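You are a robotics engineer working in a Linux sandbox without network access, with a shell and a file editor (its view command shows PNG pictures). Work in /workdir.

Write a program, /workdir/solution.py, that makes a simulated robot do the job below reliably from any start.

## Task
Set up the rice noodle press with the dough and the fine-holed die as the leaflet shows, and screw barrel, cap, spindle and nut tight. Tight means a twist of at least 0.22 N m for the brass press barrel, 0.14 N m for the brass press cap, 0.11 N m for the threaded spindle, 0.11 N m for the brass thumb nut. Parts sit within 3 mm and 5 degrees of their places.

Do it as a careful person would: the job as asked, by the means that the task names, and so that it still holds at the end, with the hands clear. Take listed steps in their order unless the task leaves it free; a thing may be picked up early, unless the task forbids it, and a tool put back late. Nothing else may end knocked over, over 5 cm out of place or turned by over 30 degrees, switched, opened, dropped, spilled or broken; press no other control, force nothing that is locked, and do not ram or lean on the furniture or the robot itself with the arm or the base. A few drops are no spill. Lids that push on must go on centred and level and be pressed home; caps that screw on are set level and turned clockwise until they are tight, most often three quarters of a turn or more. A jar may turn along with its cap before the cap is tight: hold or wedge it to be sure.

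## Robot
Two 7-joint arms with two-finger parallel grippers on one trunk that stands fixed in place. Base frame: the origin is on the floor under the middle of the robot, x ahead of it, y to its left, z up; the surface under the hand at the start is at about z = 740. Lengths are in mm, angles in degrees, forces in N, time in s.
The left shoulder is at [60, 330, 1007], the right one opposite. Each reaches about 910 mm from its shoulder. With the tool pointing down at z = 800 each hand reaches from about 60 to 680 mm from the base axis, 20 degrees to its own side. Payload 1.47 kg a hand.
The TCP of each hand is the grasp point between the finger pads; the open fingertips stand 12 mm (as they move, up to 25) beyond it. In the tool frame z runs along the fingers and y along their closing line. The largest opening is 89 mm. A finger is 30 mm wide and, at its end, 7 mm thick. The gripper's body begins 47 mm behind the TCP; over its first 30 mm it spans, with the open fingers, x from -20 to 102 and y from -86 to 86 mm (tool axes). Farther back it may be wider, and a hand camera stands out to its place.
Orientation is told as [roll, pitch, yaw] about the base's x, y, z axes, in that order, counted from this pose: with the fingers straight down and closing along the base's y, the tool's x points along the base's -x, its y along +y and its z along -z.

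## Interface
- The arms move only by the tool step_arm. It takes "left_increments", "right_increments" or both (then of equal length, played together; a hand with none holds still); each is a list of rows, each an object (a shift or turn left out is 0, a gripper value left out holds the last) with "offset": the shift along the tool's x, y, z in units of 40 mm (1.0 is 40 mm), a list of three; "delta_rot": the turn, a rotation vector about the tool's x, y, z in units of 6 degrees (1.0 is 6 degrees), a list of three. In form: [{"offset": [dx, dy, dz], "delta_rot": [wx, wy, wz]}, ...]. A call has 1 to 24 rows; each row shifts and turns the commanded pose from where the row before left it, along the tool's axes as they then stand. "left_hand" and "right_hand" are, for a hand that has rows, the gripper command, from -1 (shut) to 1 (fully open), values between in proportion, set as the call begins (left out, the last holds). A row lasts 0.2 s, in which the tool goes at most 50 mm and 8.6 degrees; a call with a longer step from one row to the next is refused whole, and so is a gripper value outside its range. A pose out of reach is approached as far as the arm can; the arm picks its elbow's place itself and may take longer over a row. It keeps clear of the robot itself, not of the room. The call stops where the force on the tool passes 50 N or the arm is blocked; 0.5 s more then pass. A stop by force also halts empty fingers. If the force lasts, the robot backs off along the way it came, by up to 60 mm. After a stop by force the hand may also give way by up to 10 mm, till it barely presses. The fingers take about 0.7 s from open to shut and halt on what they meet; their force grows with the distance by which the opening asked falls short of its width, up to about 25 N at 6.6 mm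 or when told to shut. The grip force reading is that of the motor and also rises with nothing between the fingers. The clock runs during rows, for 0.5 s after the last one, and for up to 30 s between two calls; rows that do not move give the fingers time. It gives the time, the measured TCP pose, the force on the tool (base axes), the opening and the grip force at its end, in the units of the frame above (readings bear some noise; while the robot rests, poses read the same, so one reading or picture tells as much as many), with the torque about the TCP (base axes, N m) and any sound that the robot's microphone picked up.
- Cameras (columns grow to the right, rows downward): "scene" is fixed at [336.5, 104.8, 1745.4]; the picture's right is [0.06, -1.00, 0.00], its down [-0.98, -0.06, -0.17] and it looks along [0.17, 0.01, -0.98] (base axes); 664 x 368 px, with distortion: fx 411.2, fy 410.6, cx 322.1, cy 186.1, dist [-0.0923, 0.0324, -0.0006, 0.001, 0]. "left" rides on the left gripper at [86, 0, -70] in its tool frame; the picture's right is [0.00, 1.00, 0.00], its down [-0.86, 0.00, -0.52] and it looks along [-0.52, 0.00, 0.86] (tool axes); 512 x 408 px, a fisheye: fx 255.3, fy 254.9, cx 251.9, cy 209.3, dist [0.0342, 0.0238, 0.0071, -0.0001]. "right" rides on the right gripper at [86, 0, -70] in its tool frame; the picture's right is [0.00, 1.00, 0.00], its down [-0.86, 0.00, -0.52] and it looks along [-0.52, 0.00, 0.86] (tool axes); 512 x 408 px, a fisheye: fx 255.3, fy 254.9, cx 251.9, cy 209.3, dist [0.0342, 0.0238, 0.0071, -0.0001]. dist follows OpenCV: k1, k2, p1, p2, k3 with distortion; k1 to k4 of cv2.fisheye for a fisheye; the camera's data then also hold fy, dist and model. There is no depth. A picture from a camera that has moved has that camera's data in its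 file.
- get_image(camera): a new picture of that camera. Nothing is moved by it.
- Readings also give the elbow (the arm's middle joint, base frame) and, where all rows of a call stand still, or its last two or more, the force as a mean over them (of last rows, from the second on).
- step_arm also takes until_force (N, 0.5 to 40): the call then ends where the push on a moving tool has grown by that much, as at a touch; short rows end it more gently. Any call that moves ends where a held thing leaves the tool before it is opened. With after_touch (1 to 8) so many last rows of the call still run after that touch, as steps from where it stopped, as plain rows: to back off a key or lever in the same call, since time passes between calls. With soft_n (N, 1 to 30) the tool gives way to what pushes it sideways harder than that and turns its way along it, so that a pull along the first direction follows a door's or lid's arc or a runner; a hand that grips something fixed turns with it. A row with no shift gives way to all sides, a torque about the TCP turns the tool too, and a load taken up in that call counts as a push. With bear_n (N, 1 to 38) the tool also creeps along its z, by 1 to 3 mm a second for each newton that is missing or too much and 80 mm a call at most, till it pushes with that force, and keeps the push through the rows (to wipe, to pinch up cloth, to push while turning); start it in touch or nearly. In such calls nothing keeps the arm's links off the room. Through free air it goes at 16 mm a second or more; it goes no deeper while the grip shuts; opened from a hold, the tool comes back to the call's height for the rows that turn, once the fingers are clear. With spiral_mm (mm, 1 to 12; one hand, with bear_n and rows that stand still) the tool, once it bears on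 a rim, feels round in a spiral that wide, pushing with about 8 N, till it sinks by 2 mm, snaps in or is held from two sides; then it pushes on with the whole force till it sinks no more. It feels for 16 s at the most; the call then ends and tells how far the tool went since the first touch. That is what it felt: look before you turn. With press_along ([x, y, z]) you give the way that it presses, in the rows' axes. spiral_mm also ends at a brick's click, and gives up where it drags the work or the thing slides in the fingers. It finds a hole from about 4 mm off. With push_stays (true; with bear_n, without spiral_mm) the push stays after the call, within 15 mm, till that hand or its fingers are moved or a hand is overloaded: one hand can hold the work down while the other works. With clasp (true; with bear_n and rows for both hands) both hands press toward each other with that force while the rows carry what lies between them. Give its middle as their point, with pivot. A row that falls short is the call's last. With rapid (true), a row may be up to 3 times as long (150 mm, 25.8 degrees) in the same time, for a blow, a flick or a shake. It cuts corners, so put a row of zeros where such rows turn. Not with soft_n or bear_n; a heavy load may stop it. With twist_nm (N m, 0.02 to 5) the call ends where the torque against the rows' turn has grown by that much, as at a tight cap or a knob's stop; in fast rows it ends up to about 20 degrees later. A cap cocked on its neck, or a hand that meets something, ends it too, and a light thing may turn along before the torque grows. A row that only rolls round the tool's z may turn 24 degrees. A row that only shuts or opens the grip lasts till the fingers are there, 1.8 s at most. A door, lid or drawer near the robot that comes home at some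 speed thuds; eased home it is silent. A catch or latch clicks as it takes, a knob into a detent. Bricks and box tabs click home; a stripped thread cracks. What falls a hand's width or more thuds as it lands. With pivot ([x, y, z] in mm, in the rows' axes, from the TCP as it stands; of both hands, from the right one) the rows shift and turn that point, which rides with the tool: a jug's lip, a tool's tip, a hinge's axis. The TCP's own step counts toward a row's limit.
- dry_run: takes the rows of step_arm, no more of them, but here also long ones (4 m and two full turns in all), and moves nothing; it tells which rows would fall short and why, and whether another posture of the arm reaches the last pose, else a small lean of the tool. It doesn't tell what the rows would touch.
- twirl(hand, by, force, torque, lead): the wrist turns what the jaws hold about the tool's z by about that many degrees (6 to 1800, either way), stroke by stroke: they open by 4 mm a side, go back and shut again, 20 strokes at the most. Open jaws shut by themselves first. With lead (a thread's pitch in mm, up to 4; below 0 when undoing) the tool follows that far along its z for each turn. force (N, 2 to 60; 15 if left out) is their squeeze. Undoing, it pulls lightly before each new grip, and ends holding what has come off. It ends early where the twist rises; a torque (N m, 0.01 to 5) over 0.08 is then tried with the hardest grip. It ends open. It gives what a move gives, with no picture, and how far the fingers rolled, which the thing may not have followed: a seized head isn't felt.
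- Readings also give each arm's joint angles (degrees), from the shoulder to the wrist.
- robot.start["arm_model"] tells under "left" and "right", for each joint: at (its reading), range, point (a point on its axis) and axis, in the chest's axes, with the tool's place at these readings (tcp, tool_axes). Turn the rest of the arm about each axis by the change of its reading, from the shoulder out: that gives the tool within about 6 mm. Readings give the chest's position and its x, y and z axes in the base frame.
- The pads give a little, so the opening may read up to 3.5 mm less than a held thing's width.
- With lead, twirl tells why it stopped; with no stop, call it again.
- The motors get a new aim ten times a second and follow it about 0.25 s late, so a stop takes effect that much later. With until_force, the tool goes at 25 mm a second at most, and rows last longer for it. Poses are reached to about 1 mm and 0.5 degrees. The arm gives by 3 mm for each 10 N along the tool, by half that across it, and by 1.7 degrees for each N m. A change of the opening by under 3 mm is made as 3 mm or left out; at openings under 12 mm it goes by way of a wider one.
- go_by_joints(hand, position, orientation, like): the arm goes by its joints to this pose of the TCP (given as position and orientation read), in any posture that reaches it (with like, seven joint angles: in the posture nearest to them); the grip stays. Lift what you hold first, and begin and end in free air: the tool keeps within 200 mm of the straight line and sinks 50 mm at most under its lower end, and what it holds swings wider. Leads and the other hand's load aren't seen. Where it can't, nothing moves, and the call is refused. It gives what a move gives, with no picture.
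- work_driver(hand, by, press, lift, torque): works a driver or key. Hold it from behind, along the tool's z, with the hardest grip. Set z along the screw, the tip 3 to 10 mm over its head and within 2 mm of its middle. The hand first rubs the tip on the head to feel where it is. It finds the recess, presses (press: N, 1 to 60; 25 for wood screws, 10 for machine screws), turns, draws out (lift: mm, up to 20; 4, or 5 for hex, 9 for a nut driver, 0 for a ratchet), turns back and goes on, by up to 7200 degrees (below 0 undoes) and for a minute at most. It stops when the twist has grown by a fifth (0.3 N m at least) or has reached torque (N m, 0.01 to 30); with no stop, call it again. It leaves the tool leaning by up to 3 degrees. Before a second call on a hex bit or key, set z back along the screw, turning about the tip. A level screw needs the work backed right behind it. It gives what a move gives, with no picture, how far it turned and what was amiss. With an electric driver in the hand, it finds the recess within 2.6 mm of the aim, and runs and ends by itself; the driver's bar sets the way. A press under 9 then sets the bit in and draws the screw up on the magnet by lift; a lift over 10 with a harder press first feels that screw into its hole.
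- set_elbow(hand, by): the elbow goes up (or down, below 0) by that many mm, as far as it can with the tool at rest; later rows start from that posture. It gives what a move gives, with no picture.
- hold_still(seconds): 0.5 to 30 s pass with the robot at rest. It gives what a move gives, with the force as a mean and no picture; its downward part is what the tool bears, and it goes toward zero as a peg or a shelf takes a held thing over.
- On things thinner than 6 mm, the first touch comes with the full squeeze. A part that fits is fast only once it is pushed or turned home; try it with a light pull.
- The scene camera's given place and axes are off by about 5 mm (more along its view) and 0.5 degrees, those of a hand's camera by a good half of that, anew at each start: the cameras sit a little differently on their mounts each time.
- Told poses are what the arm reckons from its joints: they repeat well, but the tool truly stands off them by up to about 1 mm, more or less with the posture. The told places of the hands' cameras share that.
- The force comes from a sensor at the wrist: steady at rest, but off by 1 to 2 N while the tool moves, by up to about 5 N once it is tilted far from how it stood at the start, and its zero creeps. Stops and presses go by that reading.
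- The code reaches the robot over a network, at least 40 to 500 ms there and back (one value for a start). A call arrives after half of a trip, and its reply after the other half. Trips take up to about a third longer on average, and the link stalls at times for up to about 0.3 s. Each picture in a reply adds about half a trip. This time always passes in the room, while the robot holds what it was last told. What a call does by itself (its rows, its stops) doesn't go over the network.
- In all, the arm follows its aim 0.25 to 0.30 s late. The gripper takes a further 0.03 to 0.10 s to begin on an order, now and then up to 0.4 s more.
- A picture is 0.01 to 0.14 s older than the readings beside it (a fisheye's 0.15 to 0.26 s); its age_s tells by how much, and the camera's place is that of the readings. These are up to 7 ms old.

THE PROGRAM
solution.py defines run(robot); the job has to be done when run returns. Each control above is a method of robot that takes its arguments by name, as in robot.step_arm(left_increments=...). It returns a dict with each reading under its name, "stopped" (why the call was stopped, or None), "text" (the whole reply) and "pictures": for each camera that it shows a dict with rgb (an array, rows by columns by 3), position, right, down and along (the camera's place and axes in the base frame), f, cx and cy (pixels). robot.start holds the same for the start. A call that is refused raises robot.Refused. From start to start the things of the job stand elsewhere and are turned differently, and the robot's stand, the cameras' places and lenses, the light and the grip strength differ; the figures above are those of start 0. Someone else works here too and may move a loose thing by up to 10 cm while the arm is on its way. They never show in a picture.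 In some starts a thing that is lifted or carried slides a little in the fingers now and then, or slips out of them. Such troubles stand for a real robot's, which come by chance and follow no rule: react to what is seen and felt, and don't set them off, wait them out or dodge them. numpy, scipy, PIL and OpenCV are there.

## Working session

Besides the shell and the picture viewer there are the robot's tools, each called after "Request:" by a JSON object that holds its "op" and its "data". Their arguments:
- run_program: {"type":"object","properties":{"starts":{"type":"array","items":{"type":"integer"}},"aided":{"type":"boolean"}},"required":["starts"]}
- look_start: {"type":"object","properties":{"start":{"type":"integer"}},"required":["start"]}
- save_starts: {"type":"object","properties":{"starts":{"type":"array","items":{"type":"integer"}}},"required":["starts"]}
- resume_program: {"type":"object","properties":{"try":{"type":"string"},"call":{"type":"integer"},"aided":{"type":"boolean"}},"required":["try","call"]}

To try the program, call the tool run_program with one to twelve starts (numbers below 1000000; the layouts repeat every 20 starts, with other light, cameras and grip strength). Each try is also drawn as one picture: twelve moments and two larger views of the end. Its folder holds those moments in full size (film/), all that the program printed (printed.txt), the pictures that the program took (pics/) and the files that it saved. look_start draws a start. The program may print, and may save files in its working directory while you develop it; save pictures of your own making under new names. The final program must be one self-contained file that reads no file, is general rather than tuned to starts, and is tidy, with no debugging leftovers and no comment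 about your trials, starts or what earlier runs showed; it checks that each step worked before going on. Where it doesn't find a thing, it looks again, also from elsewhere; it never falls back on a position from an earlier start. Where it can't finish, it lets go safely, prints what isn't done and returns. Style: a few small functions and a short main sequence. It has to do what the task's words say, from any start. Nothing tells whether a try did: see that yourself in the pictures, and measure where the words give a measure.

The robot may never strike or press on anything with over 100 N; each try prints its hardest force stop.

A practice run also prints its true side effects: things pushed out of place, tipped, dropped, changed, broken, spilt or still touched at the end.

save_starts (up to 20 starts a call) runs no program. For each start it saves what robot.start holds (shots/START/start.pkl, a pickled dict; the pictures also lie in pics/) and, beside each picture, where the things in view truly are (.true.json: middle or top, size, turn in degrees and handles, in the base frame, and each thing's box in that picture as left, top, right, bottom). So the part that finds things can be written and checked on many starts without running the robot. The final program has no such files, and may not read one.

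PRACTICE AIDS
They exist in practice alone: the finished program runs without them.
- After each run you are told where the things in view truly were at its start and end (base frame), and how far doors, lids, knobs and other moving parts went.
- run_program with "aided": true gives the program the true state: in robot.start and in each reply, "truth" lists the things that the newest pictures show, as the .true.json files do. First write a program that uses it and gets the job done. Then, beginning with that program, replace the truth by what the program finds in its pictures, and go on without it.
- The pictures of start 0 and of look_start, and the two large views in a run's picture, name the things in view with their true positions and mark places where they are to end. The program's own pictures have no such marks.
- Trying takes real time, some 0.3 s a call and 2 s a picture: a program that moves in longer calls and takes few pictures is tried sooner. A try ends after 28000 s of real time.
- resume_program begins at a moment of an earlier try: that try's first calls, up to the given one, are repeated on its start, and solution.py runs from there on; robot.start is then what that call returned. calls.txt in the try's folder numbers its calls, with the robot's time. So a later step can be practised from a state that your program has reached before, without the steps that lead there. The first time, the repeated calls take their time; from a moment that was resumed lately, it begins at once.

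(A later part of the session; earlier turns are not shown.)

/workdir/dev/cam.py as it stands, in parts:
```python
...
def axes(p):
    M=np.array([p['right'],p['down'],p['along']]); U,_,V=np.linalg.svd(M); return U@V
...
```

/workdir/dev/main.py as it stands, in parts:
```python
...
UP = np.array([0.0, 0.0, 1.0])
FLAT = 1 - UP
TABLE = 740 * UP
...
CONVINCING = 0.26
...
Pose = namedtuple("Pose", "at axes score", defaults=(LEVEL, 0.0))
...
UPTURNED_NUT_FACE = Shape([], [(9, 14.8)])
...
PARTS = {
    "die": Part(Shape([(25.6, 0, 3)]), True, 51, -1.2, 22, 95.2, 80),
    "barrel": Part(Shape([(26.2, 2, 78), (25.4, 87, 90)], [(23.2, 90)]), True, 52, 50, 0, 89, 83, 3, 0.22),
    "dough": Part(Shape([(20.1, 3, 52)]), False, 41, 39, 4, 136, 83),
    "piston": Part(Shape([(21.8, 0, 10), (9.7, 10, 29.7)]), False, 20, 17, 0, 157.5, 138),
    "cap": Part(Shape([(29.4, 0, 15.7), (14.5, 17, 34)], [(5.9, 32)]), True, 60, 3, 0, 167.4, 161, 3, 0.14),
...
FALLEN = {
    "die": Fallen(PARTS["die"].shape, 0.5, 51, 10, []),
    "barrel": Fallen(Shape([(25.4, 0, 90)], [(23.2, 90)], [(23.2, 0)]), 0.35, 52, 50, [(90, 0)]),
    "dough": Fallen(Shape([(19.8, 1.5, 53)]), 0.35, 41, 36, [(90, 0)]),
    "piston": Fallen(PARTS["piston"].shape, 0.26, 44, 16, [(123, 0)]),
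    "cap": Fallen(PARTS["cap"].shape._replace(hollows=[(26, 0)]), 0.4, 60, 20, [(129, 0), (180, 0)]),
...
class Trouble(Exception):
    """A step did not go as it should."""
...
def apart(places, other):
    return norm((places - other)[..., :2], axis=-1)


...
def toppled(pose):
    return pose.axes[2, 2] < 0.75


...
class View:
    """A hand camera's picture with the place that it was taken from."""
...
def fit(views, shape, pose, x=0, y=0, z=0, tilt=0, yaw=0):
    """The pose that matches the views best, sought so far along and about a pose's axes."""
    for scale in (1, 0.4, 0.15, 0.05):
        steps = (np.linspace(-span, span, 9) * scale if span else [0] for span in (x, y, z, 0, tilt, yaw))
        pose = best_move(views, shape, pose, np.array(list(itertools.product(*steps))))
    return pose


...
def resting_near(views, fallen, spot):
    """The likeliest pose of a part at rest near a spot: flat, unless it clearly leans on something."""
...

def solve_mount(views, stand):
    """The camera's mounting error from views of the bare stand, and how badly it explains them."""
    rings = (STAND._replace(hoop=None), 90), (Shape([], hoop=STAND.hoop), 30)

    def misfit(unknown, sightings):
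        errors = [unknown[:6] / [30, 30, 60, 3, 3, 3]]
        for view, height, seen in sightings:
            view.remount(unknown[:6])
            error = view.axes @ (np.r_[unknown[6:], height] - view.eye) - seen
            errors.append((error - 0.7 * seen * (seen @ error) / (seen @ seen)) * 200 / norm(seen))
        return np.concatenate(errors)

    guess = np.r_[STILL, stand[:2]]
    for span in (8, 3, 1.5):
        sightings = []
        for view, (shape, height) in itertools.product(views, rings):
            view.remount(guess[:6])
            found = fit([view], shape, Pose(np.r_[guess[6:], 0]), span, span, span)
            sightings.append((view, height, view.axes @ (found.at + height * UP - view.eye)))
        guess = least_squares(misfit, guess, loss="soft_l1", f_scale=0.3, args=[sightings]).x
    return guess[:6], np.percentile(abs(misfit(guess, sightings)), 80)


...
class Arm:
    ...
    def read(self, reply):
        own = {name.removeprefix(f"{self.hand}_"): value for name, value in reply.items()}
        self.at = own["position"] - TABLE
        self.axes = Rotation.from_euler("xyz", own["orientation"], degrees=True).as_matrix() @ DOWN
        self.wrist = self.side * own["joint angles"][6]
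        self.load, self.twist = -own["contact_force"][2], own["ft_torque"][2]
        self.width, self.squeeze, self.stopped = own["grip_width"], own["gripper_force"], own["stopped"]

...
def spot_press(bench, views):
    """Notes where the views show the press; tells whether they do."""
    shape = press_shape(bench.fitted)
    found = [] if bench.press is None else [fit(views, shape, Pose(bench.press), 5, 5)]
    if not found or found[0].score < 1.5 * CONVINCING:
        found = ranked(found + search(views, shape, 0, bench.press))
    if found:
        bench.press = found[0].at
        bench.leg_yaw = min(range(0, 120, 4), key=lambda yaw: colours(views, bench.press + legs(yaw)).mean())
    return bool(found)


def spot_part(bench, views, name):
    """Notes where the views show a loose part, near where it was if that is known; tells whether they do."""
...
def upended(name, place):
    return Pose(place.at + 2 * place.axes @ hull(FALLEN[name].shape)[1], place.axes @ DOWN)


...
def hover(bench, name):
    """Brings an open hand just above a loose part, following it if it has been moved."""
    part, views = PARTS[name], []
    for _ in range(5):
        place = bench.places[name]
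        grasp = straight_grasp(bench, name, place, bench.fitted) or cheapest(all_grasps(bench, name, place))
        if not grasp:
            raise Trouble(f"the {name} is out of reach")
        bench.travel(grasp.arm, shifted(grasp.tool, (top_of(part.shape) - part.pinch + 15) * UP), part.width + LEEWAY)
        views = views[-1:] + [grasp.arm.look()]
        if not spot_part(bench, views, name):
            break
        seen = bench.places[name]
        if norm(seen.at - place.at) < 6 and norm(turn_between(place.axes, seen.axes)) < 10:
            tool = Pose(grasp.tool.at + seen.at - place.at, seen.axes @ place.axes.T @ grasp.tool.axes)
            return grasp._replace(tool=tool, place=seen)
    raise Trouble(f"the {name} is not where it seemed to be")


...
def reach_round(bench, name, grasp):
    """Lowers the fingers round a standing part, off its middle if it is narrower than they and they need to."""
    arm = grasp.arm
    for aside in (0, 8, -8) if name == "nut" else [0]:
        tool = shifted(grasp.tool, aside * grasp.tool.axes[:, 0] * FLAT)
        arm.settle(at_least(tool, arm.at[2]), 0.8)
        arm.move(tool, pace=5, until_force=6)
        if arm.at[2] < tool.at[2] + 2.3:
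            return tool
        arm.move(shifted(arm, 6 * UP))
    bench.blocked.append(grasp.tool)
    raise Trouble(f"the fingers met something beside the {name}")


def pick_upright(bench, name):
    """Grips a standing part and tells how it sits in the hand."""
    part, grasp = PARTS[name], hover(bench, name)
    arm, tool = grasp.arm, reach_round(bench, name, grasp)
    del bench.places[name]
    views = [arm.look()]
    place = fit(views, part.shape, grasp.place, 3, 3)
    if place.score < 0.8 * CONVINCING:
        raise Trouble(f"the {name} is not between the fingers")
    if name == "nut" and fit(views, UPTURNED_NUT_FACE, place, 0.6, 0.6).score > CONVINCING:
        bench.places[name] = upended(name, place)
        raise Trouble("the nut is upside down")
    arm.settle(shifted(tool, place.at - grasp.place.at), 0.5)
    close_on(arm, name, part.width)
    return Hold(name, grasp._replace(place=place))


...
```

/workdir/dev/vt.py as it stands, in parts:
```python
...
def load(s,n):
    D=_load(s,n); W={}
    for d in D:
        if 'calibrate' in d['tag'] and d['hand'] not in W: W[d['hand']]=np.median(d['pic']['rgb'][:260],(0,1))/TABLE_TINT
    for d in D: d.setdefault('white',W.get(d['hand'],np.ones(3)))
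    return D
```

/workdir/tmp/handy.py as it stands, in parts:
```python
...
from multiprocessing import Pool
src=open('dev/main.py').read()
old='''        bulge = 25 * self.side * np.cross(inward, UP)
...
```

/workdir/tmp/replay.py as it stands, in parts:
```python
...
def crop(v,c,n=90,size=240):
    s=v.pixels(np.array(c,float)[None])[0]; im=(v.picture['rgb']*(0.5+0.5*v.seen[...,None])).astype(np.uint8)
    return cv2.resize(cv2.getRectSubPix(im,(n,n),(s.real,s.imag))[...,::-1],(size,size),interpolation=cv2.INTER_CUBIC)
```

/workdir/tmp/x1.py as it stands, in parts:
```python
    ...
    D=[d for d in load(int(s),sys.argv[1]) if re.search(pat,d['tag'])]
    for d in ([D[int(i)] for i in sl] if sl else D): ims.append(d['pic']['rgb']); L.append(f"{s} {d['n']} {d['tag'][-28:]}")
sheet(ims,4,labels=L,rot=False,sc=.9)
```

View /workdir/tmp/a.png

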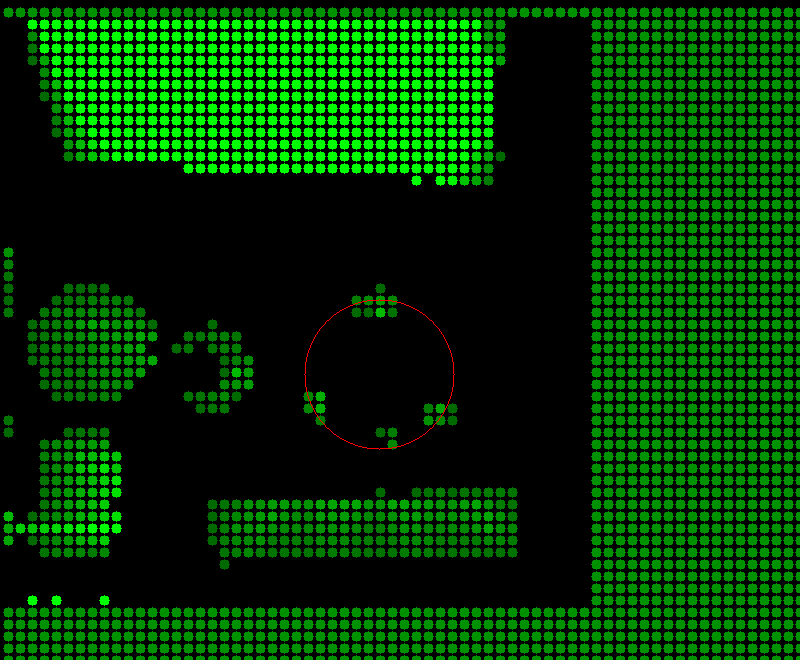

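Request:
{"op": "run_program", "data": {"starts": [1,3,5,6,8,9,13,16,17,19], "aided": true}}

```text
start 1: the program ran to its end; ended at 1283 s after 602 calls; force stops 0; side effects: none; picture: runs/037_start1/film.png
truly, at the start (base frame, mm): three-legged press stand middle [530.0, 16.0, 787.0], turned -90.0 degrees; fine-holed die middle [327.0, 115.0, 763.0], turned 95.0 degrees; rice dough roll middle [474.0, 167.0, 771.0], turned 112.0 degrees; steel piston middle [665.0, -63.0, 755.0], turned 158.0 degrees; press crank middle [447.0, -124.0, 765.0], turned 89.0 degrees; brass press barrel middle [609.0, 198.0, 785.0], turned 23.0 degrees; brass press cap middle [544.0, -125.0, 757.0], turned 15.0 degrees; threaded spindle middle [340.0, -45.0, 796.0], turned 95.0 degrees; brass thumb nut middle [683.0, 96.0, 747.0], turned 32.0 degrees; tiffin fork middle [406.0, 318.0, 811.0], turned -90.0 degrees; tiffin spoon middle [342.0, 318.0, 811.0], turned -90.0 degrees; small steel saucer middle [474.0, 167.0, 745.0], turned 112.0 degrees; star die middle [320.0, 197.0, 763.0], turned 95.0 degrees; folded blue t-shirt middle [389.0, -387.0, 771.0], turned -89.0 degrees; tiffin carrier lid middle [524.0, 310.0, 754.0], turned 90.0 degrees; wooden cutlery block middle [374.0, 320.0, 758.0], turned -90.0 degrees
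truly, at the end (base frame, mm): three-legged press stand middle [530.0, 16.0, 787.0], turned -90.0 degrees; fine-holed die middle [327.0, 115.0, 763.0], turned 95.0 degrees; rice dough roll middle [474.0, 167.0, 771.0], turned 112.0 degrees; steel piston middle [665.0, -63.0, 755.0], turned 158.0 degrees; press crank middle [447.0, -124.0, 765.0], turned 89.0 degrees; brass press barrel middle [609.0, 198.0, 785.0], turned 23.0 degrees; brass press cap middle [544.0, -125.0, 757.0], turned 15.0 degrees; threaded spindle middle [340.0, -45.0, 796.0], turned 95.0 degrees; brass thumb nut middle [482.0, 109.0, 747.0], turned 60.0 degrees; small steel saucer middle [474.0, 167.0, 745.0], turned 112.0 degrees; wooden die board middle [330.0, 79.0, 758.0], turned -85.0 degrees; wide-holed die middle [334.0, 33.0, 763.0], turned 95.0 degrees; star die middle [320.0, 197.0, 763.0], turned 95.0 degrees; tiffin carrier lid middle [524.0, 310.0, 754.0], turned 90.0 degrees; tiffin fork middle [406.0, 318.0, 811.0], turned -90.0 degrees; wooden cutlery block middle [374.0, 320.0, 758.0], turned -90.0 degrees
DROPPED table 82 [482.0, 109.0, 747.0] 0 103
TROUBLE 124 225.6 nut:fetch>pick>pick_upright the nut is not between the fingers
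TROUBLE 180 342.4 nut:fetch>pick>pick_upright the nut is not between the fingers
TROUBLE 236 462.2 nut:fetch>pick>pick_upright the nut is not between the fingers
TROUBLE 299 606.2 nut:fetch>pick>pick_upright the nut is not between the fingers
TROUBLE 362 752.7 nut:fetch>pick>pick_upright the nut is not between the fingers
TROUBLE 424 897.6 nut:fetch>pick>pick_upright the nut is not between the fingers
TROUBLE 484 1030.8 nut:fetch>pick>pick_upright the nut is not between the fingers
TROUBLE 546 1162.9 nut:fetch>pick>pick_upright the nut is not between the fingers
TROUBLE 602 1282.9 nut:fetch>pick>pick_upright the nut is not between the fingers
LOST
calls 602 time 1282.9 cpu 206

start 3: the program ran to its end; ended at 462 s after 226 calls; force stops 0; side effects: none; picture: runs/037_start3/film.png
truly, at the start (base frame, mm): three-legged press stand middle [538.0, 37.0, 787.0], turned -83.0 degrees; fine-holed die middle [386.0, 72.0, 763.0], turned 92.0 degrees; rice dough roll middle [560.0, 191.0, 771.0], turned 93.0 degrees; steel piston middle [634.0, -100.0, 755.0], turned -119.0 degrees; press crank middle [399.0, -196.0, 765.0], turned 129.0 degrees; brass press barrel middle [668.0, 189.0, 785.0], turned -149.0 degrees; brass press cap middle [531.0, -104.0, 757.0], turned 152.0 degrees; threaded spindle middle [391.0, -89.0, 796.0], turned 92.0 degrees; brass thumb nut middle [470.0, 209.0, 747.0], turned 32.0 degrees; tiffin spoon middle [392.0, 318.0, 811.0], turned -90.0 degrees; tiffin fork middle [456.0, 318.0, 811.0], turned -90.0 degrees; wide-holed die middle [389.0, -10.0, 763.0], turned 92.0 degrees; star die middle [384.0, 154.0, 763.0], turned 92.0 degrees; wooden cutlery block middle [424.0, 320.0, 758.0], turned -90.0 degrees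; wooden die board middle [387.0, 36.0, 758.0], turned -88.0 degrees; folded blue t-shirt middle [439.0, -387.0, 771.0], turned -89.0 degrees
truly, at the end (base frame, mm): three-legged press stand middle [619.0, 21.0, 787.0], turned -85.0 degrees; fine-holed die middle [386.0, 72.0, 763.0], turned 92.0 degrees; rice dough roll middle [560.0, 191.0, 771.0], turned 93.0 degrees; steel piston middle [634.0, -100.0, 755.0], turned -119.0 degrees; press crank middle [399.0, -196.0, 765.0], turned 129.0 degrees; brass press barrel middle [668.0, 189.0, 785.0], turned -149.0 degrees; brass press cap middle [531.0, -104.0, 757.0], turned 152.0 degrees; threaded spindle middle [391.0, -89.0, 796.0], turned 92.0 degrees; brass thumb nut middle [449.0, 225.0, 747.0], turned 29.0 degrees; tiffin spoon middle [392.0, 318.0, 811.0], turned -90.0 degrees; tiffin fork middle [456.0, 318.0, 811.0], turned -90.0 degrees; folded blue t-shirt middle [439.0, -387.0, 771.0], turned -89.0 degrees; teal cup lid middle [399.0, 422.0, 746.0], turned 90.0 degrees; teal cup lid middle [399.0, 508.0, 746.0], turned 90.0 degrees; sauce cup middle [484.0, 422.0, 755.0], turned 90.0 degrees; folded blue t-shirt middle [449.0, -382.0, 750.0], turned -91.0 degrees
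DROPPED stand 78 [481.0, -10.0, 747.0] 180 70
TROUBLE 114 209.8 nut:fetch>pick>find_part the nut was under the stand
GOT 216 440.0 [449.0, 225.0, 768.0] 1 264 [-0.3 -0.  26.6] 0
calls 226 time 461.7 cpu 35

start 5: the program ran to its end; ended at 328 s after 187 calls; force stops 0; side effects: none; picture: runs/037_start5/film.png
truly, at the start (base frame, mm): three-legged press stand middle [570.0, -63.0, 787.0], turned -83.0 degrees; fine-holed die middle [338.0, 17.0, 763.0], turned 94.0 degrees; rice dough roll middle [468.0, 84.0, 771.0], turned 82.0 degrees; steel piston middle [626.0, -217.0, 755.0], turned -112.0 degrees; press crank middle [404.0, -268.0, 765.0], turned 40.0 degrees; brass press barrel middle [596.0, 65.0, 785.0], turned 178.0 degrees; brass press cap middle [543.0, -233.0, 757.0], turned -72.0 degrees; threaded spindle middle [349.0, -144.0, 796.0], turned 94.0 degrees; brass thumb nut middle [446.0, -39.0, 747.0], turned 61.0 degrees; tiffin fork middle [406.0, 218.0, 811.0], turned -90.0 degrees; tiffin spoon middle [342.0, 218.0, 811.0], turned -90.0 degrees; star die middle [332.0, 99.0, 763.0], turned 94.0 degrees; small steel saucer middle [468.0, 84.0, 745.0], turned 82.0 degrees; wooden cutlery block middle [374.0, 220.0, 758.0], turned -90.0 degrees; wide-holed die middle [343.0, -65.0, 763.0], turned 94.0 degrees; wooden die board middle [340.0, -19.0, 758.0], turned -86.0 degrees
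truly, at the end (base frame, mm): three-legged press stand middle [570.0, -63.0, 787.0], turned -83.0 degrees; fine-holed die middle [337.0, 17.0, 763.0], turned 94.0 degrees; rice dough roll middle [468.0, 84.0, 771.0], turned 82.0 degrees; steel piston middle [626.0, -217.0, 755.0], turned -112.0 degrees; press crank middle [404.0, -268.0, 765.0], turned 40.0 degrees; brass press barrel middle [596.0, 65.0, 785.0], turned 178.0 degrees; brass press cap middle [543.0, -233.0, 757.0], turned -72.0 degrees; threaded spindle middle [347.0, -143.0, 796.0], turned 94.0 degrees; brass thumb nut middle [345.0, -30.0, 755.0], turned 140.0 degrees; folded blue t-shirt middle [389.0, -487.0, 771.0], turned -89.0 degrees; tiffin carrier frame middle [529.0, 525.0, 838.0], turned -90.0 degrees; stew cup middle [434.0, 408.0, 755.0], turned 90.0 degrees; carrier handle middle [394.0, 525.0, 764.0], turned -90.0 degrees; folded blue t-shirt middle [399.0, -482.0, 750.0], turned -91.0 degrees; teal cup lid middle [349.0, 408.0, 746.0], turned 90.0 degrees; tiffin fork middle [406.0, 218.0, 811.0], turned -90.0 degrees
DROPPED table 77 [379.0, -39.0, 753.0] 150 188
GOT 122 201.9 [379.0, -40.0, 771.0] 153 188 [-2.2  0.  31. ] 0
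DROPPED table 131 [346.0, -29.0, 755.0] 0 222
GOT 177 308.9 [346.0, -29.0, 775.0] 0 222 [ 0.4 -0.  26.6] 0
calls 187 time 328.2 cpu 51

start 6: the program ran to its end; ended at 469 s after 261 calls; force stops 0; side effects: none; picture: runs/037_start6/film.png
truly, at the start (base frame, mm): three-legged press stand middle [609.0, 28.0, 787.0], turned -85.0 degrees; fine-holed die middle [395.0, 162.0, 763.0], turned 95.0 degrees; rice dough roll middle [509.0, 180.0, 771.0], turned 90.0 degrees; steel piston middle [669.0, -108.0, 755.0], turned -86.0 degrees; press crank middle [426.0, -119.0, 765.0], turned -48.0 degrees; brass press barrel middle [690.0, 193.0, 785.0], turned -86.0 degrees; brass press cap middle [603.0, 189.0, 757.0], turned -14.0 degrees; threaded spindle middle [409.0, 2.0, 796.0], turned 95.0 degrees; brass thumb nut middle [530.0, -142.0, 747.0], turned 169.0 degrees; tiffin fork middle [456.0, 318.0, 811.0], turned -90.0 degrees; tiffin spoon middle [392.0, 318.0, 811.0], turned -90.0 degrees; star die middle [387.0, 244.0, 763.0], turned 95.0 degrees; wooden cutlery block middle [424.0, 320.0, 758.0], turned -90.0 degrees; small steel saucer middle [509.0, 180.0, 745.0], turned 90.0 degrees; tiffin carrier lid middle [574.0, 310.0, 754.0], turned 90.0 degrees; wooden die board middle [398.0, 126.0, 758.0], turned -85.0 degrees
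truly, at the end (base frame, mm): three-legged press stand middle [609.0, 28.0, 787.0], turned -85.0 degrees; fine-holed die middle [395.0, 162.0, 763.0], turned 95.0 degrees; rice dough roll middle [509.0, 180.0, 771.0], turned 90.0 degrees; steel piston middle [669.0, -108.0, 755.0], turned -86.0 degrees; press crank middle [426.0, -119.0, 765.0], turned -48.0 degrees; brass press barrel middle [690.0, 193.0, 785.0], turned -86.0 degrees; brass press cap middle [603.0, 189.0, 757.0], turned -14.0 degrees; threaded spindle middle [409.0, 2.0, 796.0], turned 95.0 degrees; brass thumb nut middle [736.0, -48.0, 747.0], turned 47.0 degrees; tiffin spoon middle [392.0, 318.0, 811.0], turned -90.0 degrees; tiffin fork middle [456.0, 318.0, 811.0], turned -90.0 degrees; folded blue t-shirt middle [439.0, -387.0, 771.0], turned -89.0 degrees; teal cup lid middle [399.0, 422.0, 746.0], turned 90.0 degrees; sauce cup middle [484.0, 422.0, 755.0], turned 90.0 degrees; teal cup lid middle [399.0, 508.0, 746.0], turned 90.0 degrees; folded blue t-shirt middle [449.0, -382.0, 750.0], turned -91.0 degrees
DROPPED table 79 [603.0, -67.0, 747.0] 180 96
TROUBLE 133 220.0 nut:fetch>pick>hand_over>present>travel stopped in row 4 (right hand): the held thing left the tool;
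GOT 195 340.8 [579.0, -119.0, 768.0] 1 150 [ 0.3 -0.  26.1] 0
DROPPED table 204 [734.0, -46.0, 747.0] 180 148
GOT 251 449.4 [734.0, -46.0, 768.0] 180 148 [ 0.7  0.  26.4] -24
calls 261 time 469.1 cpu 75

start 8: the program ran to its end; ended at 546 s after 266 calls; force stops 0; side effects: none; picture: runs/037_start8/film.png
truly, at the start (base frame, mm): three-legged press stand middle [555.0, 30.0, 787.0], turned -86.0 degrees; fine-holed die middle [341.0, 70.0, 763.0], turned 93.0 degrees; rice dough roll middle [447.0, 177.0, 771.0], turned 96.0 degrees; steel piston middle [642.0, -116.0, 755.0], turned -117.0 degrees; press crank middle [451.0, -125.0, 765.0], turned -82.0 degrees; brass press barrel middle [600.0, 165.0, 785.0], turned -118.0 degrees; brass press cap middle [534.0, -117.0, 757.0], turned 105.0 degrees; threaded spindle middle [349.0, -91.0, 796.0], turned 93.0 degrees; brass thumb nut middle [425.0, 80.0, 747.0], turned -168.0 degrees; tiffin fork middle [406.0, 318.0, 811.0], turned -90.0 degrees; tiffin spoon middle [342.0, 318.0, 811.0], turned -90.0 degrees; star die middle [337.0, 152.0, 763.0], turned 93.0 degrees; small steel saucer middle [447.0, 177.0, 745.0], turned 96.0 degrees; wooden cutlery block middle [374.0, 320.0, 758.0], turned -90.0 degrees; wide-holed die middle [345.0, -12.0, 763.0], turned 93.0 degrees; wooden die board middle [343.0, 34.0, 758.0], turned -87.0 degrees
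truly, at the end (base frame, mm): three-legged press stand middle [608.0, 3.0, 787.0], turned -83.0 degrees; fine-holed die middle [341.0, 70.0, 763.0], turned 93.0 degrees; rice dough roll middle [447.0, 177.0, 771.0], turned 96.0 degrees; steel piston middle [642.0, -116.0, 755.0], turned -117.0 degrees; press crank middle [451.0, -125.0, 765.0], turned -82.0 degrees; brass press barrel middle [600.0, 165.0, 785.0], turned -118.0 degrees; brass press cap middle [534.0, -117.0, 757.0], turned 105.0 degrees; threaded spindle middle [349.0, -91.0, 796.0], turned 93.0 degrees; brass thumb nut middle [689.0, 326.0, 747.0], turned -135.0 degrees; tiffin fork middle [406.0, 318.0, 811.0], turned -90.0 degrees; tiffin spoon middle [342.0, 318.0, 811.0], turned -90.0 degrees; folded blue t-shirt middle [389.0, -387.0, 771.0], turned -89.0 degrees; sauce cup middle [434.0, 422.0, 755.0], turned 90.0 degrees; stew cup middle [434.0, 508.0, 755.0], turned 90.0 degrees; teal cup lid middle [349.0, 422.0, 746.0], turned 90.0 degrees; folded blue t-shirt middle [399.0, -383.0, 750.0], turned -91.0 degrees
TROUBLE 24 34.8 :survey>calibrate the views of the stand disagree
DROPPED table 112 [509.0, 131.0, 747.0] 180 160
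GOT 194 382.0 [666.0, 321.0, 768.0] 1 325 [-0.2 -0.  26.4] 0
DROPPED table 203 [689.0, 326.0, 747.0] 0 335
GOT 253 519.1 [689.0, 325.0, 768.0] 0 334 [-0.1  0.  26.4] 0
calls 266 time 546.0 cpu 57

start 9: the program ran to its end; ended at 509 s after 245 calls; force stops 0; side effects: none; picture: runs/037_start9/film.png
truly, at the start (base frame, mm): three-legged press stand middle [548.0, 30.0, 787.0], turned 76.0 degrees; fine-holed die middle [327.0, 48.0, 763.0], turned 95.0 degrees; rice dough roll middle [468.0, 190.0, 771.0], turned 94.0 degrees; steel piston middle [570.0, -130.0, 755.0], turned -103.0 degrees; press crank middle [409.0, -14.0, 765.0], turned 99.0 degrees; brass press barrel middle [636.0, 239.0, 785.0], turned -96.0 degrees; brass press cap middle [478.0, -122.0, 757.0], turned -37.0 degrees; threaded spindle middle [341.0, -113.0, 796.0], turned 95.0 degrees; brass thumb nut middle [345.0, 244.0, 747.0], turned -18.0 degrees; tiffin fork middle [406.0, 318.0, 811.0], turned -90.0 degrees; tiffin spoon middle [342.0, 318.0, 811.0], turned -90.0 degrees; wide-holed die middle [334.0, -34.0, 763.0], turned 95.0 degrees; star die middle [319.0, 129.0, 763.0], turned 95.0 degrees; small steel saucer middle [468.0, 190.0, 745.0], turned 94.0 degrees; wooden cutlery block middle [374.0, 320.0, 758.0], turned -90.0 degrees; wooden die board middle [330.0, 12.0, 758.0], turned -85.0 degrees
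truly, at the end (base frame, mm): three-legged press stand middle [548.0, 30.0, 787.0], turned 76.0 degrees; fine-holed die middle [326.0, 47.0, 763.0], turned 95.0 degrees; rice dough roll middle [468.0, 190.0, 771.0], turned 94.0 degrees; steel piston middle [570.0, -130.0, 755.0], turned -103.0 degrees; press crank middle [409.0, -14.0, 765.0], turned 99.0 degrees; brass press barrel middle [636.0, 239.0, 785.0], turned -96.0 degrees; brass press cap middle [478.0, -122.0, 757.0], turned -37.0 degrees; threaded spindle middle [341.0, -113.0, 796.0], turned 95.0 degrees; brass thumb nut middle [427.0, 103.0, 747.0], turned 166.0 degrees; tiffin fork middle [406.0, 318.0, 811.0], turned -90.0 degrees; tiffin spoon middle [342.0, 318.0, 811.0], turned -90.0 degrees; folded blue t-shirt middle [389.0, -387.0, 771.0], turned -89.0 degrees; sauce cup middle [434.0, 422.0, 755.0], turned 90.0 degrees; stew cup middle [434.0, 508.0, 755.0], turned 90.0 degrees; teal cup lid middle [349.0, 422.0, 746.0], turned 90.0 degrees; folded blue t-shirt middle [399.0, -382.0, 750.0], turned -91.0 degrees
DROPPED table 83 [388.0, 91.0, 747.0] 0 175
GOT 135 261.0 [387.0, 91.0, 768.0] 0 176 [-0.1  0.  25.9] 0
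DROPPED table 144 [440.0, 140.0, 747.0] 180 157
GOT 235 487.0 [427.0, 102.0, 767.0] 1 144 [ 0.4 -0.  26.3] 0
calls 245 time 508.5 cpu 54

start 13: the program ran to its end; ended at 402 s after 222 calls; force stops 0; side effects: none; picture: runs/037_start13/film.png
truly, at the start (base frame, mm): three-legged press stand middle [544.0, -81.0, 787.0], turned -85.0 degrees; fine-holed die middle [330.0, 20.0, 763.0], turned 93.0 degrees; rice dough roll middle [434.0, 83.0, 771.0], turned 97.0 degrees; steel piston middle [612.0, -233.0, 755.0], turned 91.0 degrees; press crank middle [408.0, -60.0, 765.0], turned 83.0 degrees; brass press barrel middle [568.0, 62.0, 785.0], turned -27.0 degrees; brass press cap middle [511.0, -226.0, 757.0], turned -127.0 degrees; threaded spindle middle [339.0, -140.0, 796.0], turned 93.0 degrees; brass thumb nut middle [625.0, 180.0, 747.0], turned -138.0 degrees; tiffin spoon middle [342.0, 218.0, 811.0], turned -90.0 degrees; tiffin fork middle [406.0, 218.0, 811.0], turned -90.0 degrees; star die middle [326.0, 102.0, 763.0], turned 93.0 degrees; wooden cutlery block middle [374.0, 220.0, 758.0], turned -90.0 degrees; small steel saucer middle [434.0, 83.0, 745.0], turned 97.0 degrees; wide-holed die middle [335.0, -62.0, 763.0], turned 93.0 degrees; wooden die board middle [332.0, -16.0, 758.0], turned -87.0 degrees
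truly, at the end (base frame, mm): three-legged press stand middle [540.0, -111.0, 787.0], turned -83.0 degrees; fine-holed die middle [330.0, 20.0, 763.0], turned 93.0 degrees; rice dough roll middle [434.0, 83.0, 771.0], turned 97.0 degrees; steel piston middle [612.0, -233.0, 755.0], turned 91.0 degrees; press crank middle [408.0, -60.0, 765.0], turned 83.0 degrees; brass press barrel middle [568.0, 62.0, 785.0], turned -27.0 degrees; brass press cap middle [511.0, -226.0, 757.0], turned -127.0 degrees; threaded spindle middle [339.0, -140.0, 796.0], turned 93.0 degrees; brass thumb nut middle [655.0, 138.0, 747.0], turned -119.0 degrees; folded blue t-shirt middle [389.0, -487.0, 771.0], turned -89.0 degrees; tiffin carrier frame middle [529.0, 525.0, 838.0], turned -90.0 degrees; carrier handle middle [394.0, 525.0, 764.0], turned -90.0 degrees; stew cup middle [434.0, 408.0, 755.0], turned 90.0 degrees; folded blue t-shirt middle [399.0, -483.0, 750.0], turned -91.0 degrees; teal cup lid middle [349.0, 408.0, 746.0], turned 90.0 degrees; tiffin fork middle [406.0, 218.0, 811.0], turned -90.0 degrees
TROUBLE 24 32.0 :survey>calibrate the views of the stand disagree
DROPPED table 112 [643.0, 132.0, 747.0] 0 266
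GOT 156 263.9 [643.0, 133.0, 768.0] 0 266 [ 0.1  0.  26.2] 0
DROPPED table 165 [655.0, 137.0, 747.0] 0 275
GOT 212 381.7 [655.0, 137.0, 767.0] 1 275 [-0.1  0.  26.4] 0
calls 222 time 402.4 cpu 60

start 16: the program ran to its end; ended at 349 s after 193 calls; force stops 0; side effects: none; picture: runs/037_start16/film.png
truly, at the start (base frame, mm): three-legged press stand middle [500.0, 21.0, 787.0], turned -94.0 degrees; fine-holed die middle [342.0, 70.0, 763.0], turned 92.0 degrees; rice dough roll middle [502.0, 186.0, 771.0], turned 85.0 degrees; steel piston middle [642.0, -55.0, 755.0], turned -134.0 degrees; press crank middle [414.0, -126.0, 765.0], turned 77.0 degrees; brass press barrel middle [625.0, 194.0, 785.0], turned 26.0 degrees; brass press cap middle [485.0, -105.0, 757.0], turned 90.0 degrees; threaded spindle middle [347.0, -91.0, 796.0], turned 92.0 degrees; brass thumb nut middle [627.0, 36.0, 747.0], turned -15.0 degrees; tiffin fork middle [406.0, 318.0, 811.0], turned -90.0 degrees; tiffin spoon middle [342.0, 318.0, 811.0], turned -90.0 degrees; star die middle [340.0, 152.0, 763.0], turned 92.0 degrees; small steel saucer middle [502.0, 186.0, 745.0], turned 85.0 degrees; wooden cutlery block middle [374.0, 320.0, 758.0], turned -90.0 degrees; tiffin carrier lid middle [524.0, 310.0, 754.0], turned 90.0 degrees; wooden die board middle [343.0, 34.0, 758.0], turned -88.0 degrees
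truly, at the end (base frame, mm): three-legged press stand middle [500.0, 21.0, 787.0], turned -94.0 degrees; fine-holed die middle [342.0, 70.0, 763.0], turned 92.0 degrees; rice dough roll middle [502.0, 186.0, 771.0], turned 85.0 degrees; steel piston middle [642.0, -55.0, 755.0], turned -134.0 degrees; press crank middle [414.0, -126.0, 765.0], turned 77.0 degrees; brass press barrel middle [625.0, 194.0, 785.0], turned 26.0 degrees; brass press cap middle [485.0, -105.0, 757.0], turned 90.0 degrees; threaded spindle middle [347.0, -91.0, 796.0], turned 92.0 degrees; brass thumb nut middle [630.0, -152.0, 747.0], turned -8.0 degrees; tiffin fork middle [406.0, 318.0, 811.0], turned -90.0 degrees; tiffin spoon middle [342.0, 318.0, 811.0], turned -90.0 degrees; folded blue t-shirt middle [389.0, -387.0, 771.0], turned -89.0 degrees; sauce cup middle [434.0, 422.0, 755.0], turned 90.0 degrees; stew cup middle [434.0, 508.0, 755.0], turned 90.0 degrees; teal cup lid middle [349.0, 422.0, 746.0], turned 90.0 degrees; folded blue t-shirt middle [399.0, -383.0, 750.0], turned -91.0 degrees
DROPPED table 77 [630.0, -163.0, 747.0] 0 227
GOT 127 219.2 [630.0, -163.0, 768.0] 0 227 [ 0.2 -0.  26.1] 0
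DROPPED table 136 [630.0, -152.0, 747.0] 0 218
GOT 183 329.4 [630.0, -151.0, 767.0] 0 217 [ 0.4  0.  26.4] 0
calls 193 time 348.9 cpu 48

start 17: the program ran to its end; ended at 436 s after 208 calls; force stops 0; side effects: none; picture: runs/037_start17/film.png
truly, at the start (base frame, mm): three-legged press stand middle [602.0, -8.0, 787.0], turned 5.0 degrees; fine-holed die middle [369.0, 77.0, 763.0], turned 87.0 degrees; rice dough roll middle [476.0, 143.0, 771.0], turned 87.0 degrees; steel piston middle [456.0, -63.0, 755.0], turned -75.0 degrees; press crank middle [523.0, -155.0, 765.0], turned -148.0 degrees; brass press barrel middle [622.0, 143.0, 785.0], turned -36.0 degrees; brass press cap middle [680.0, -163.0, 757.0], turned -19.0 degrees; threaded spindle middle [362.0, -84.0, 796.0], turned 87.0 degrees; brass thumb nut middle [379.0, 224.0, 747.0], turned -85.0 degrees; tiffin spoon middle [392.0, 318.0, 811.0], turned -90.0 degrees; tiffin fork middle [456.0, 318.0, 811.0], turned -90.0 degrees; star die middle [373.0, 159.0, 763.0], turned 87.0 degrees; wooden cutlery block middle [424.0, 320.0, 758.0], turned -90.0 degrees; small steel saucer middle [476.0, 143.0, 745.0], turned 87.0 degrees; tiffin carrier lid middle [574.0, 310.0, 754.0], turned 90.0 degrees; wooden die board middle [368.0, 41.0, 758.0], turned -93.0 degrees
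truly, at the end (base frame, mm): three-legged press stand middle [602.0, -8.0, 787.0], turned 5.0 degrees; fine-holed die middle [369.0, 77.0, 763.0], turned 87.0 degrees; rice dough roll middle [476.0, 143.0, 771.0], turned 87.0 degrees; steel piston middle [456.0, -63.0, 755.0], turned -75.0 degrees; press crank middle [523.0, -155.0, 765.0], turned -148.0 degrees; brass press barrel middle [622.0, 143.0, 785.0], turned -36.0 degrees; brass press cap middle [680.0, -163.0, 757.0], turned -19.0 degrees; threaded spindle middle [362.0, -84.0, 796.0], turned 87.0 degrees; brass thumb nut middle [464.0, 274.0, 747.0], turned -73.0 degrees; tiffin spoon middle [393.0, 323.0, 811.0], turned -90.0 degrees; tiffin fork middle [457.0, 323.0, 811.0], turned -90.0 degrees; folded blue t-shirt middle [439.0, -387.0, 771.0], turned -89.0 degrees; teal cup lid middle [399.0, 422.0, 746.0], turned 90.0 degrees; sauce cup middle [484.0, 422.0, 755.0], turned 90.0 degrees; teal cup lid middle [399.0, 508.0, 746.0], turned 90.0 degrees; folded blue t-shirt middle [449.0, -382.0, 750.0], turned -91.0 degrees
DROPPED table 84 [464.0, 274.0, 747.0] 0 319
TROUBLE 119 257.0 nut:fetch>pick>pick_upright>hover>travel stopped in row 10 (left hand): the force on the tool changed
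TROUBLE 143 310.1 nut:fetch>pick>pick_upright>hover>travel stopped in row 10 (left hand): the force on the tool changed
TROUBLE 162 348.9 nut:fetch>pick>pick_upright>hover>travel stopped in row 8 (left hand): the force on the tool changed 
GOT 198 413.2 [464.0, 274.0, 768.0] 0 318 [-8.1 -0.  25.8] 0
calls 208 time 435.5 cpu 37

start 19: the program ran to its end; ended at 937 s after 460 calls; force stops 0; side effects: cutlery block is still touched; picture: runs/037_start19/film.png
truly, at the start (base frame, mm): three-legged press stand middle [626.0, -25.0, 787.0], turned 172.0 degrees; fine-holed die middle [400.0, 10.0, 763.0], turned 85.0 degrees; rice dough roll middle [519.0, 133.0, 771.0], turned 95.0 degrees; steel piston middle [760.0, -188.0, 755.0], turned -149.0 degrees; press crank middle [501.0, -122.0, 765.0], turned 97.0 degrees; brass press barrel middle [666.0, 140.0, 785.0], turned 155.0 degrees; brass press cap middle [576.0, -163.0, 757.0], turned 96.0 degrees; threaded spindle middle [386.0, -151.0, 796.0], turned 85.0 degrees; brass thumb nut middle [438.0, 175.0, 747.0], turned -41.0 degrees; tiffin spoon middle [392.0, 268.0, 811.0], turned -90.0 degrees; tiffin fork middle [456.0, 268.0, 811.0], turned -90.0 degrees; wide-holed die middle [393.0, -72.0, 763.0], turned 85.0 degrees; wooden cutlery block middle [424.0, 270.0, 758.0], turned -90.0 degrees; star die middle [408.0, 91.0, 763.0], turned 85.0 degrees; wooden die board middle [397.0, -26.0, 758.0], turned -95.0 degrees; small steel saucer middle [519.0, 133.0, 745.0], turned 95.0 degrees
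truly, at the end (base frame, mm): three-legged press stand middle [626.0, -25.0, 787.0], turned 172.0 degrees; fine-holed die middle [400.0, 10.0, 763.0], turned 85.0 degrees; rice dough roll middle [519.0, 133.0, 771.0], turned 95.0 degrees; steel piston middle [760.0, -188.0, 755.0], turned -149.0 degrees; press crank middle [501.0, -122.0, 765.0], turned 97.0 degrees; brass press barrel middle [666.0, 140.0, 785.0], turned 155.0 degrees; brass press cap middle [576.0, -163.0, 757.0], turned 96.0 degrees; threaded spindle middle [386.0, -151.0, 796.0], turned 85.0 degrees; brass thumb nut middle [408.0, 230.0, 747.0], turned -10.0 degrees; tiffin fork middle [430.0, 278.0, 811.0], turned -89.0 degrees; wooden cutlery block middle [393.0, 274.0, 758.0], turned -90.0 degrees; tiffin spoon middle [355.0, 278.0, 811.0], turned -90.0 degrees; star die middle [408.0, 89.0, 763.0], turned 83.0 degrees; teal cup lid middle [399.0, 372.0, 746.0], turned 90.0 degrees; small steel saucer middle [519.0, 133.0, 745.0], turned 95.0 degrees; sauce cup middle [484.0, 372.0, 755.0], turned 90.0 degrees
DROPPED table 79 [408.0, 230.0, 747.0] 180 333
TROUBLE 136 247.2 nut:fetch>pick>pick_upright>reach_round the fingers met something beside the nut
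TROUBLE 158 297.2 nut:fetch>pick>pick_upright>hover>travel stopped in row 9 (right hand): the force on the tool changed
TROUBLE 192 355.6 nut:fetch>pick>pick_upright>reach_round the fingers met something beside the nut
TROUBLE 213 394.2 nut:fetch>pick>pick_upright>hover the nut is not where it seemed to be
TROUBLE 261 508.3 nut:fetch>pick>pick_upright>hover the nut is not where it seemed to be
TROUBLE 308 615.5 nut:fetch>pick>pick_upright>hover the nut is not where it seemed to be
TROUBLE 368 743.4 nut:fetch>pick>pick_upright the nut is upside down
TROUBLE 410 826.9 nut:fetch>pick>pick_toppled>feel_down the fingers find no room beside a fallen part
TROUBLE 460 937.0 nut:fetch>pick>pick_upright>hover the nut is not where it seemed to be
LOST
calls 460 time 937.0 cpu 127
```

```bash
cd /workdir; cat > tmp/r4.py <<'EOF'
from replay import *
def view(d):
    p=dict(d['pic']); p['rgb']=cv2.imdecode(p['rgb'],1); return View(p,Pose(d['tcp']-TABLE,d['R']),d['w'],d['mount'],d['white'])
ims=[]
for s,hi in ((1,190),(5,999),(6,999),(17,999),(19,370)):
    for d in pickle.load(open(f'runs/037_start{s}/data.pkl','rb')):
        if d['tag'].endswith(('>hover','>pick_upright')) and 85<d['n']<hi:
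            t=[t for n,t in d['truth'].items() if 'nut' in n][0]; c=np.array(t['centre'])-TABLE; v=view(d)
            p=fit([v],PARTS['nut'].shape,Pose(c-7.4*UP),3,3)
            print(s,d['n'],d['tag'].split('>')[-1],t['tilt'],round(p.score,2),round(fit([v],UPTURNED_NUT_FACE,p,.6,.6).score,2),d['loose'].get('nut',[0])[0],d['tcp']-TABLE)
            im=crop(v,c,200,170); cv2.putText(im,f"{s} {d['n']}",(2,14),0,.5,(255,255,0),1); ims.append(im)
while len(ims)%8: ims.append(ims[0]*0)
cv2.imwrite('tmp/a.png',np.vstack([np.hstack(ims[i:i+8]) for i in range(0,len(ims),8)]))
EOF
python tmp/r4.py; grep "slide_press>\(move\|travel\)" runs/037_start3/log.txt | cut -c1-150 | tail -4
```

```text
1 120 hover 0 0.58 -0.05 [481.43 108.66   0.  ] [482.5 108.   54.5]
1 124 pick_upright 0 0.12 0.08 0 [482.  109.4  26.6]
1 176 hover 0 0.55 -0.06 [481.69 108.63   0.1 ] [480.8 108.6  54.2]
1 180 pick_upright 0 0.19 -0.01 0 [481.4 108.4  26. ]
5 115 hover 150 0.44 0.06 [374.02 -39.77   4.38] [385.5 -39.3  59.4]
5 119 pick_upright 150 0.29 0.08 0 [387.4 -38.9  30.8]
5 170 hover 0 0.63 0.05 [345.72 -29.57   7.69] [347.4 -29.1  62.8]
5 174 pick_upright 0 0.6 0.05 0 [345.1 -29.   34.2]
6 186 hover 0 0.49 0.03 [ 578.86 -118.42    0.  ] [ 578.9 -119.2   54.4]
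6 191 pick_upright 0 0.45 0.08 0 [ 579.9 -116.2   25.7]
6 242 hover 180 0.38 0.46 [732.84 -48.49   2.84] [731.4 -49.4  58.9]
6 246 pick_upright 180 0.35 0.44 0 [731.1 -52.7  30.8]
17 140 hover 0 0.64 0.03 [463.58 274.31   0.37] [464.5 275.4  58.9]
17 183 hover 0 0.61 0.04 [463.15 273.85   0.  ] [462.3 274.3  54.9]
17 191 pick_upright 0 0.62 0.05 0 [463.3 265.6  26.1]
19 124 hover 180 0.35 0.42 [407.64 229.33   0.02] [408.8 231.3  57.9]
19 180 hover 180 0.37 0.45 [407.45 229.9    0.02] [408.3 231.   58.7]
19 213 hover 180 0.12 0.02 [407.11 229.54   0.02] [407.7 230.4  58.7]
19 261 hover 180 0.19 0.25 [407.32 230.71   1.08] [406.3 228.7  57.2]
19 308 hover 180 0.06 -0.01 [407.74 229.47   0.  ] [408.5 230.1  58.7]
19 357 hover 180 0.38 0.41 [407.87 228.07   1.39] [409.4 233.   61.1]
19 368 pick_upright 180 0.32 0.44 0 [409.2 224.   27.6]
111 201.7 nut:fetch>pick>find_part>slide_press>travel>move l [437.3, 51.9, 779.4] [0.2, -11.9, -9.9] F [-0.4, -0.5, 0.4] T [0.1, -0.03, 0.0] w 50.0 0.
112 207.4 nut:fetch>pick>find_part>slide_press>move l [525.7, 36.1, 777.3] [0.0, -11.6, -10.4] F [-7.1, 0.8, 0.9] T [0.11, -0.01, 0.01] w 50.4 1.3 E [
113 208.6 nut:fetch>pick>find_part>slide_press>move l [529.1, 35.2, 777.5] [0.0, -11.6, -10.4] F [-6.1, 0.6, -0.6] T [0.14, 0.04, 0.06] w 50.4 0.8 E [
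114 209.8 nut:fetch>pick>find_part>slide_press>move l [521.2, 37.0, 779.7] [-0.1, -12.2, -10.3] F [0.0, -0.2, 0.1] T [0.05, 0.01, 0.0] w 50.0 0.0 E [1
```

View /workdir/tmp/a.png

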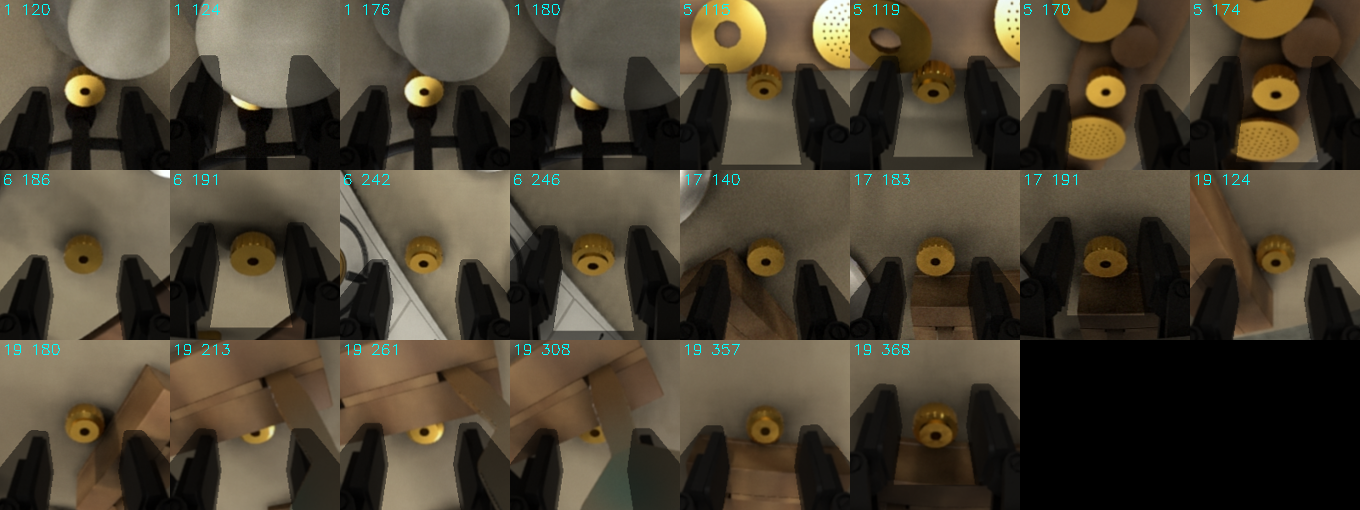

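```bash
cd /workdir; python - <<'EOF'
s=open('dev/main.py').read()
def rep(a,b):
    global s
    assert s.count(a)==1,(s.count(a),a)
    s=s.replace(a,b)
rep('''def solve_mount(views, stand):
''','''def upside_down(views, name, pose):
    """Whether what seems an upright nut shows the narrow face of its underside."""
    return name == "nut" and not toppled(pose) and fit(views, UPTURNED_NUT_FACE, pose, 1.2, 1.2, 1.2).score > CONVINCING


def solve_mount(views, stand):
''')
rep('''    if name == "nut" and fit(views, UPTURNED_NUT_FACE, place, 0.6, 0.6).score > CONVINCING:
''','''    if upside_down(views, name, place):
''')
rep('''    if found:
        bench.places[name] = pose
    return found
''','''    if found:
        bench.places[name] = upended(name, pose) if upside_down(views, name, pose) else pose
    return found
''')
rep('''        raise Trouble(f"the {name} is not between the fingers")
''','''        bench.blocked.append(grasp.tool)
        raise Trouble(f"the {name} does not show between the fingers")
''')
rep('''        if not spot_part(bench, views, name):
            break
''','''        if not spot_part(bench, views, name):
            bench.blocked.append(grasp.tool)
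            break
''')
open('dev/main.py','w').write(s)
EOF
cat > tmp/r5.py <<'EOF'
from replay import *
from multiprocessing import Pool
def view(d):
    p=dict(d['pic']); p['rgb']=cv2.imdecode(p['rgb'],1); return View(p,Pose(d['tcp']-TABLE,d['R']),d['w'],d['mount'],d['white'])
def one(f):
    out=[]; D=pickle.load(open(f,'rb')); k=0
    for i,d in enumerate(D):
        if not d['tag'].startswith('nut:'): continue
        t=[t for n,t in d['truth'].items() if 'nut' in n][0]; c=np.array(t['centre'])-TABLE
        if d['tag'].endswith('>pick_upright') and apart(d['tcp'],c)<20 and 'nut' in D[i-1]['loose']:
            V=[view(d)]; was=Pose(*D[i-1]['loose']['nut']); p=fit(V,PARTS['nut'].shape,fit([view(D[i-1])],PARTS['nut'].shape,was,4,4),3,3)
            out.append((f[5:-9],d['n'],'pick',t['tilt'],round(p.score,2),round(fit(V,UPTURNED_NUT_FACE,p,1.2,1.2,1.2).score,2)))
        k=k+1 if d['tag'].endswith('look_closely') else 0
        if k and k%3==0 and np.mean([apart(D[i-j]['tcp'],c) for j in range(3)])<75 and 0<c[2]<30 and not('037_start1/' in f and d['n']>200):
            V=[view(D[i-j]) for j in range(3)]; p=resting_near(V,FALLEN['nut'],c*FLAT)
            out.append((f[5:-9],d['n'],'close',t['tilt'],round(p.score,2),round(fit(V,UPTURNED_NUT_FACE,p,1.2,1.2,1.2).score,2),round(np.degrees(np.arccos(np.clip(p.axes[2,2],-1,1))))))
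    return out
with Pool(6) as P: R=sum(P.map(one,sum((glob.glob(f'runs/{r}_start*/data.pkl') for r in ('024','027','028','032','033','037')),[]),1),[])
for kind in ('pick','close'):
    U=[r for r in R if r[2]==kind and r[3]<5]; print(kind,len(U),sorted(float(r[5]) for r in U)[-6:])
for r in R:
    if r[3]>5 or (r[2]=='close' and r[6]>5): print(*r,end='; ')
EOF
time python tmp/r5.py
```

```text
multiprocessing.pool.RemoteTraceback: 
"""
Traceback (most recent call last):
  File "/workdir/tmp/r5.py", line 16, in one
    out.append((f[5:-9],d['n'],'close',t['tilt'],round(p.score,2),round(fit(V,UPTURNED_NUT_FACE,p,1.2,1.2,1.2).score,2),round(np.degrees(np.arccos(np.clip(p.axes[2,2],-1,1))))))
                                                                        ~~~^^^^^^^^^^^^^^^^^^^^^^^^^^^^^^^^^^^
  File "/workdir/dev/main.py", line 295, in fit
    pose = best_move(views, shape, pose, np.array(list(itertools.product(*steps))))
  File "/workdir/dev/main.py", line 281, in best_move
    edges = outline(shape, (view.eye - pose.at) @ pose.axes)
  File "/workdir/dev/main.py", line 272, in outline
    edges = np.vstack(edges)
ValueError: need at least one array to concatenate
"""

The above exception was the direct cause of the following exception:

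Traceback (most recent call last):
  File "/workdir/tmp/r5.py", line 18, in <module>
    with Pool(6) as P: R=sum(P.map(one,sum((glob.glob(f'runs/{r}_start*/data.pkl') for r in ('024','027','028','032','033','037')),[]),1),[])
                             ~~~~~^^^^^^^^^^^^^^^^^^^^^^^^^^^^^^^^^^^^^^^^^^^^^^^^^^^^^^^^^^^^^^^^^^^^^^^^^^^^^^^^^^^^^^^^^^^^^^^^^^^^^^^
ValueError: need at least one array to concatenate

real	0m56.896s
user	1m48.471s
sys	0m1.921s
```

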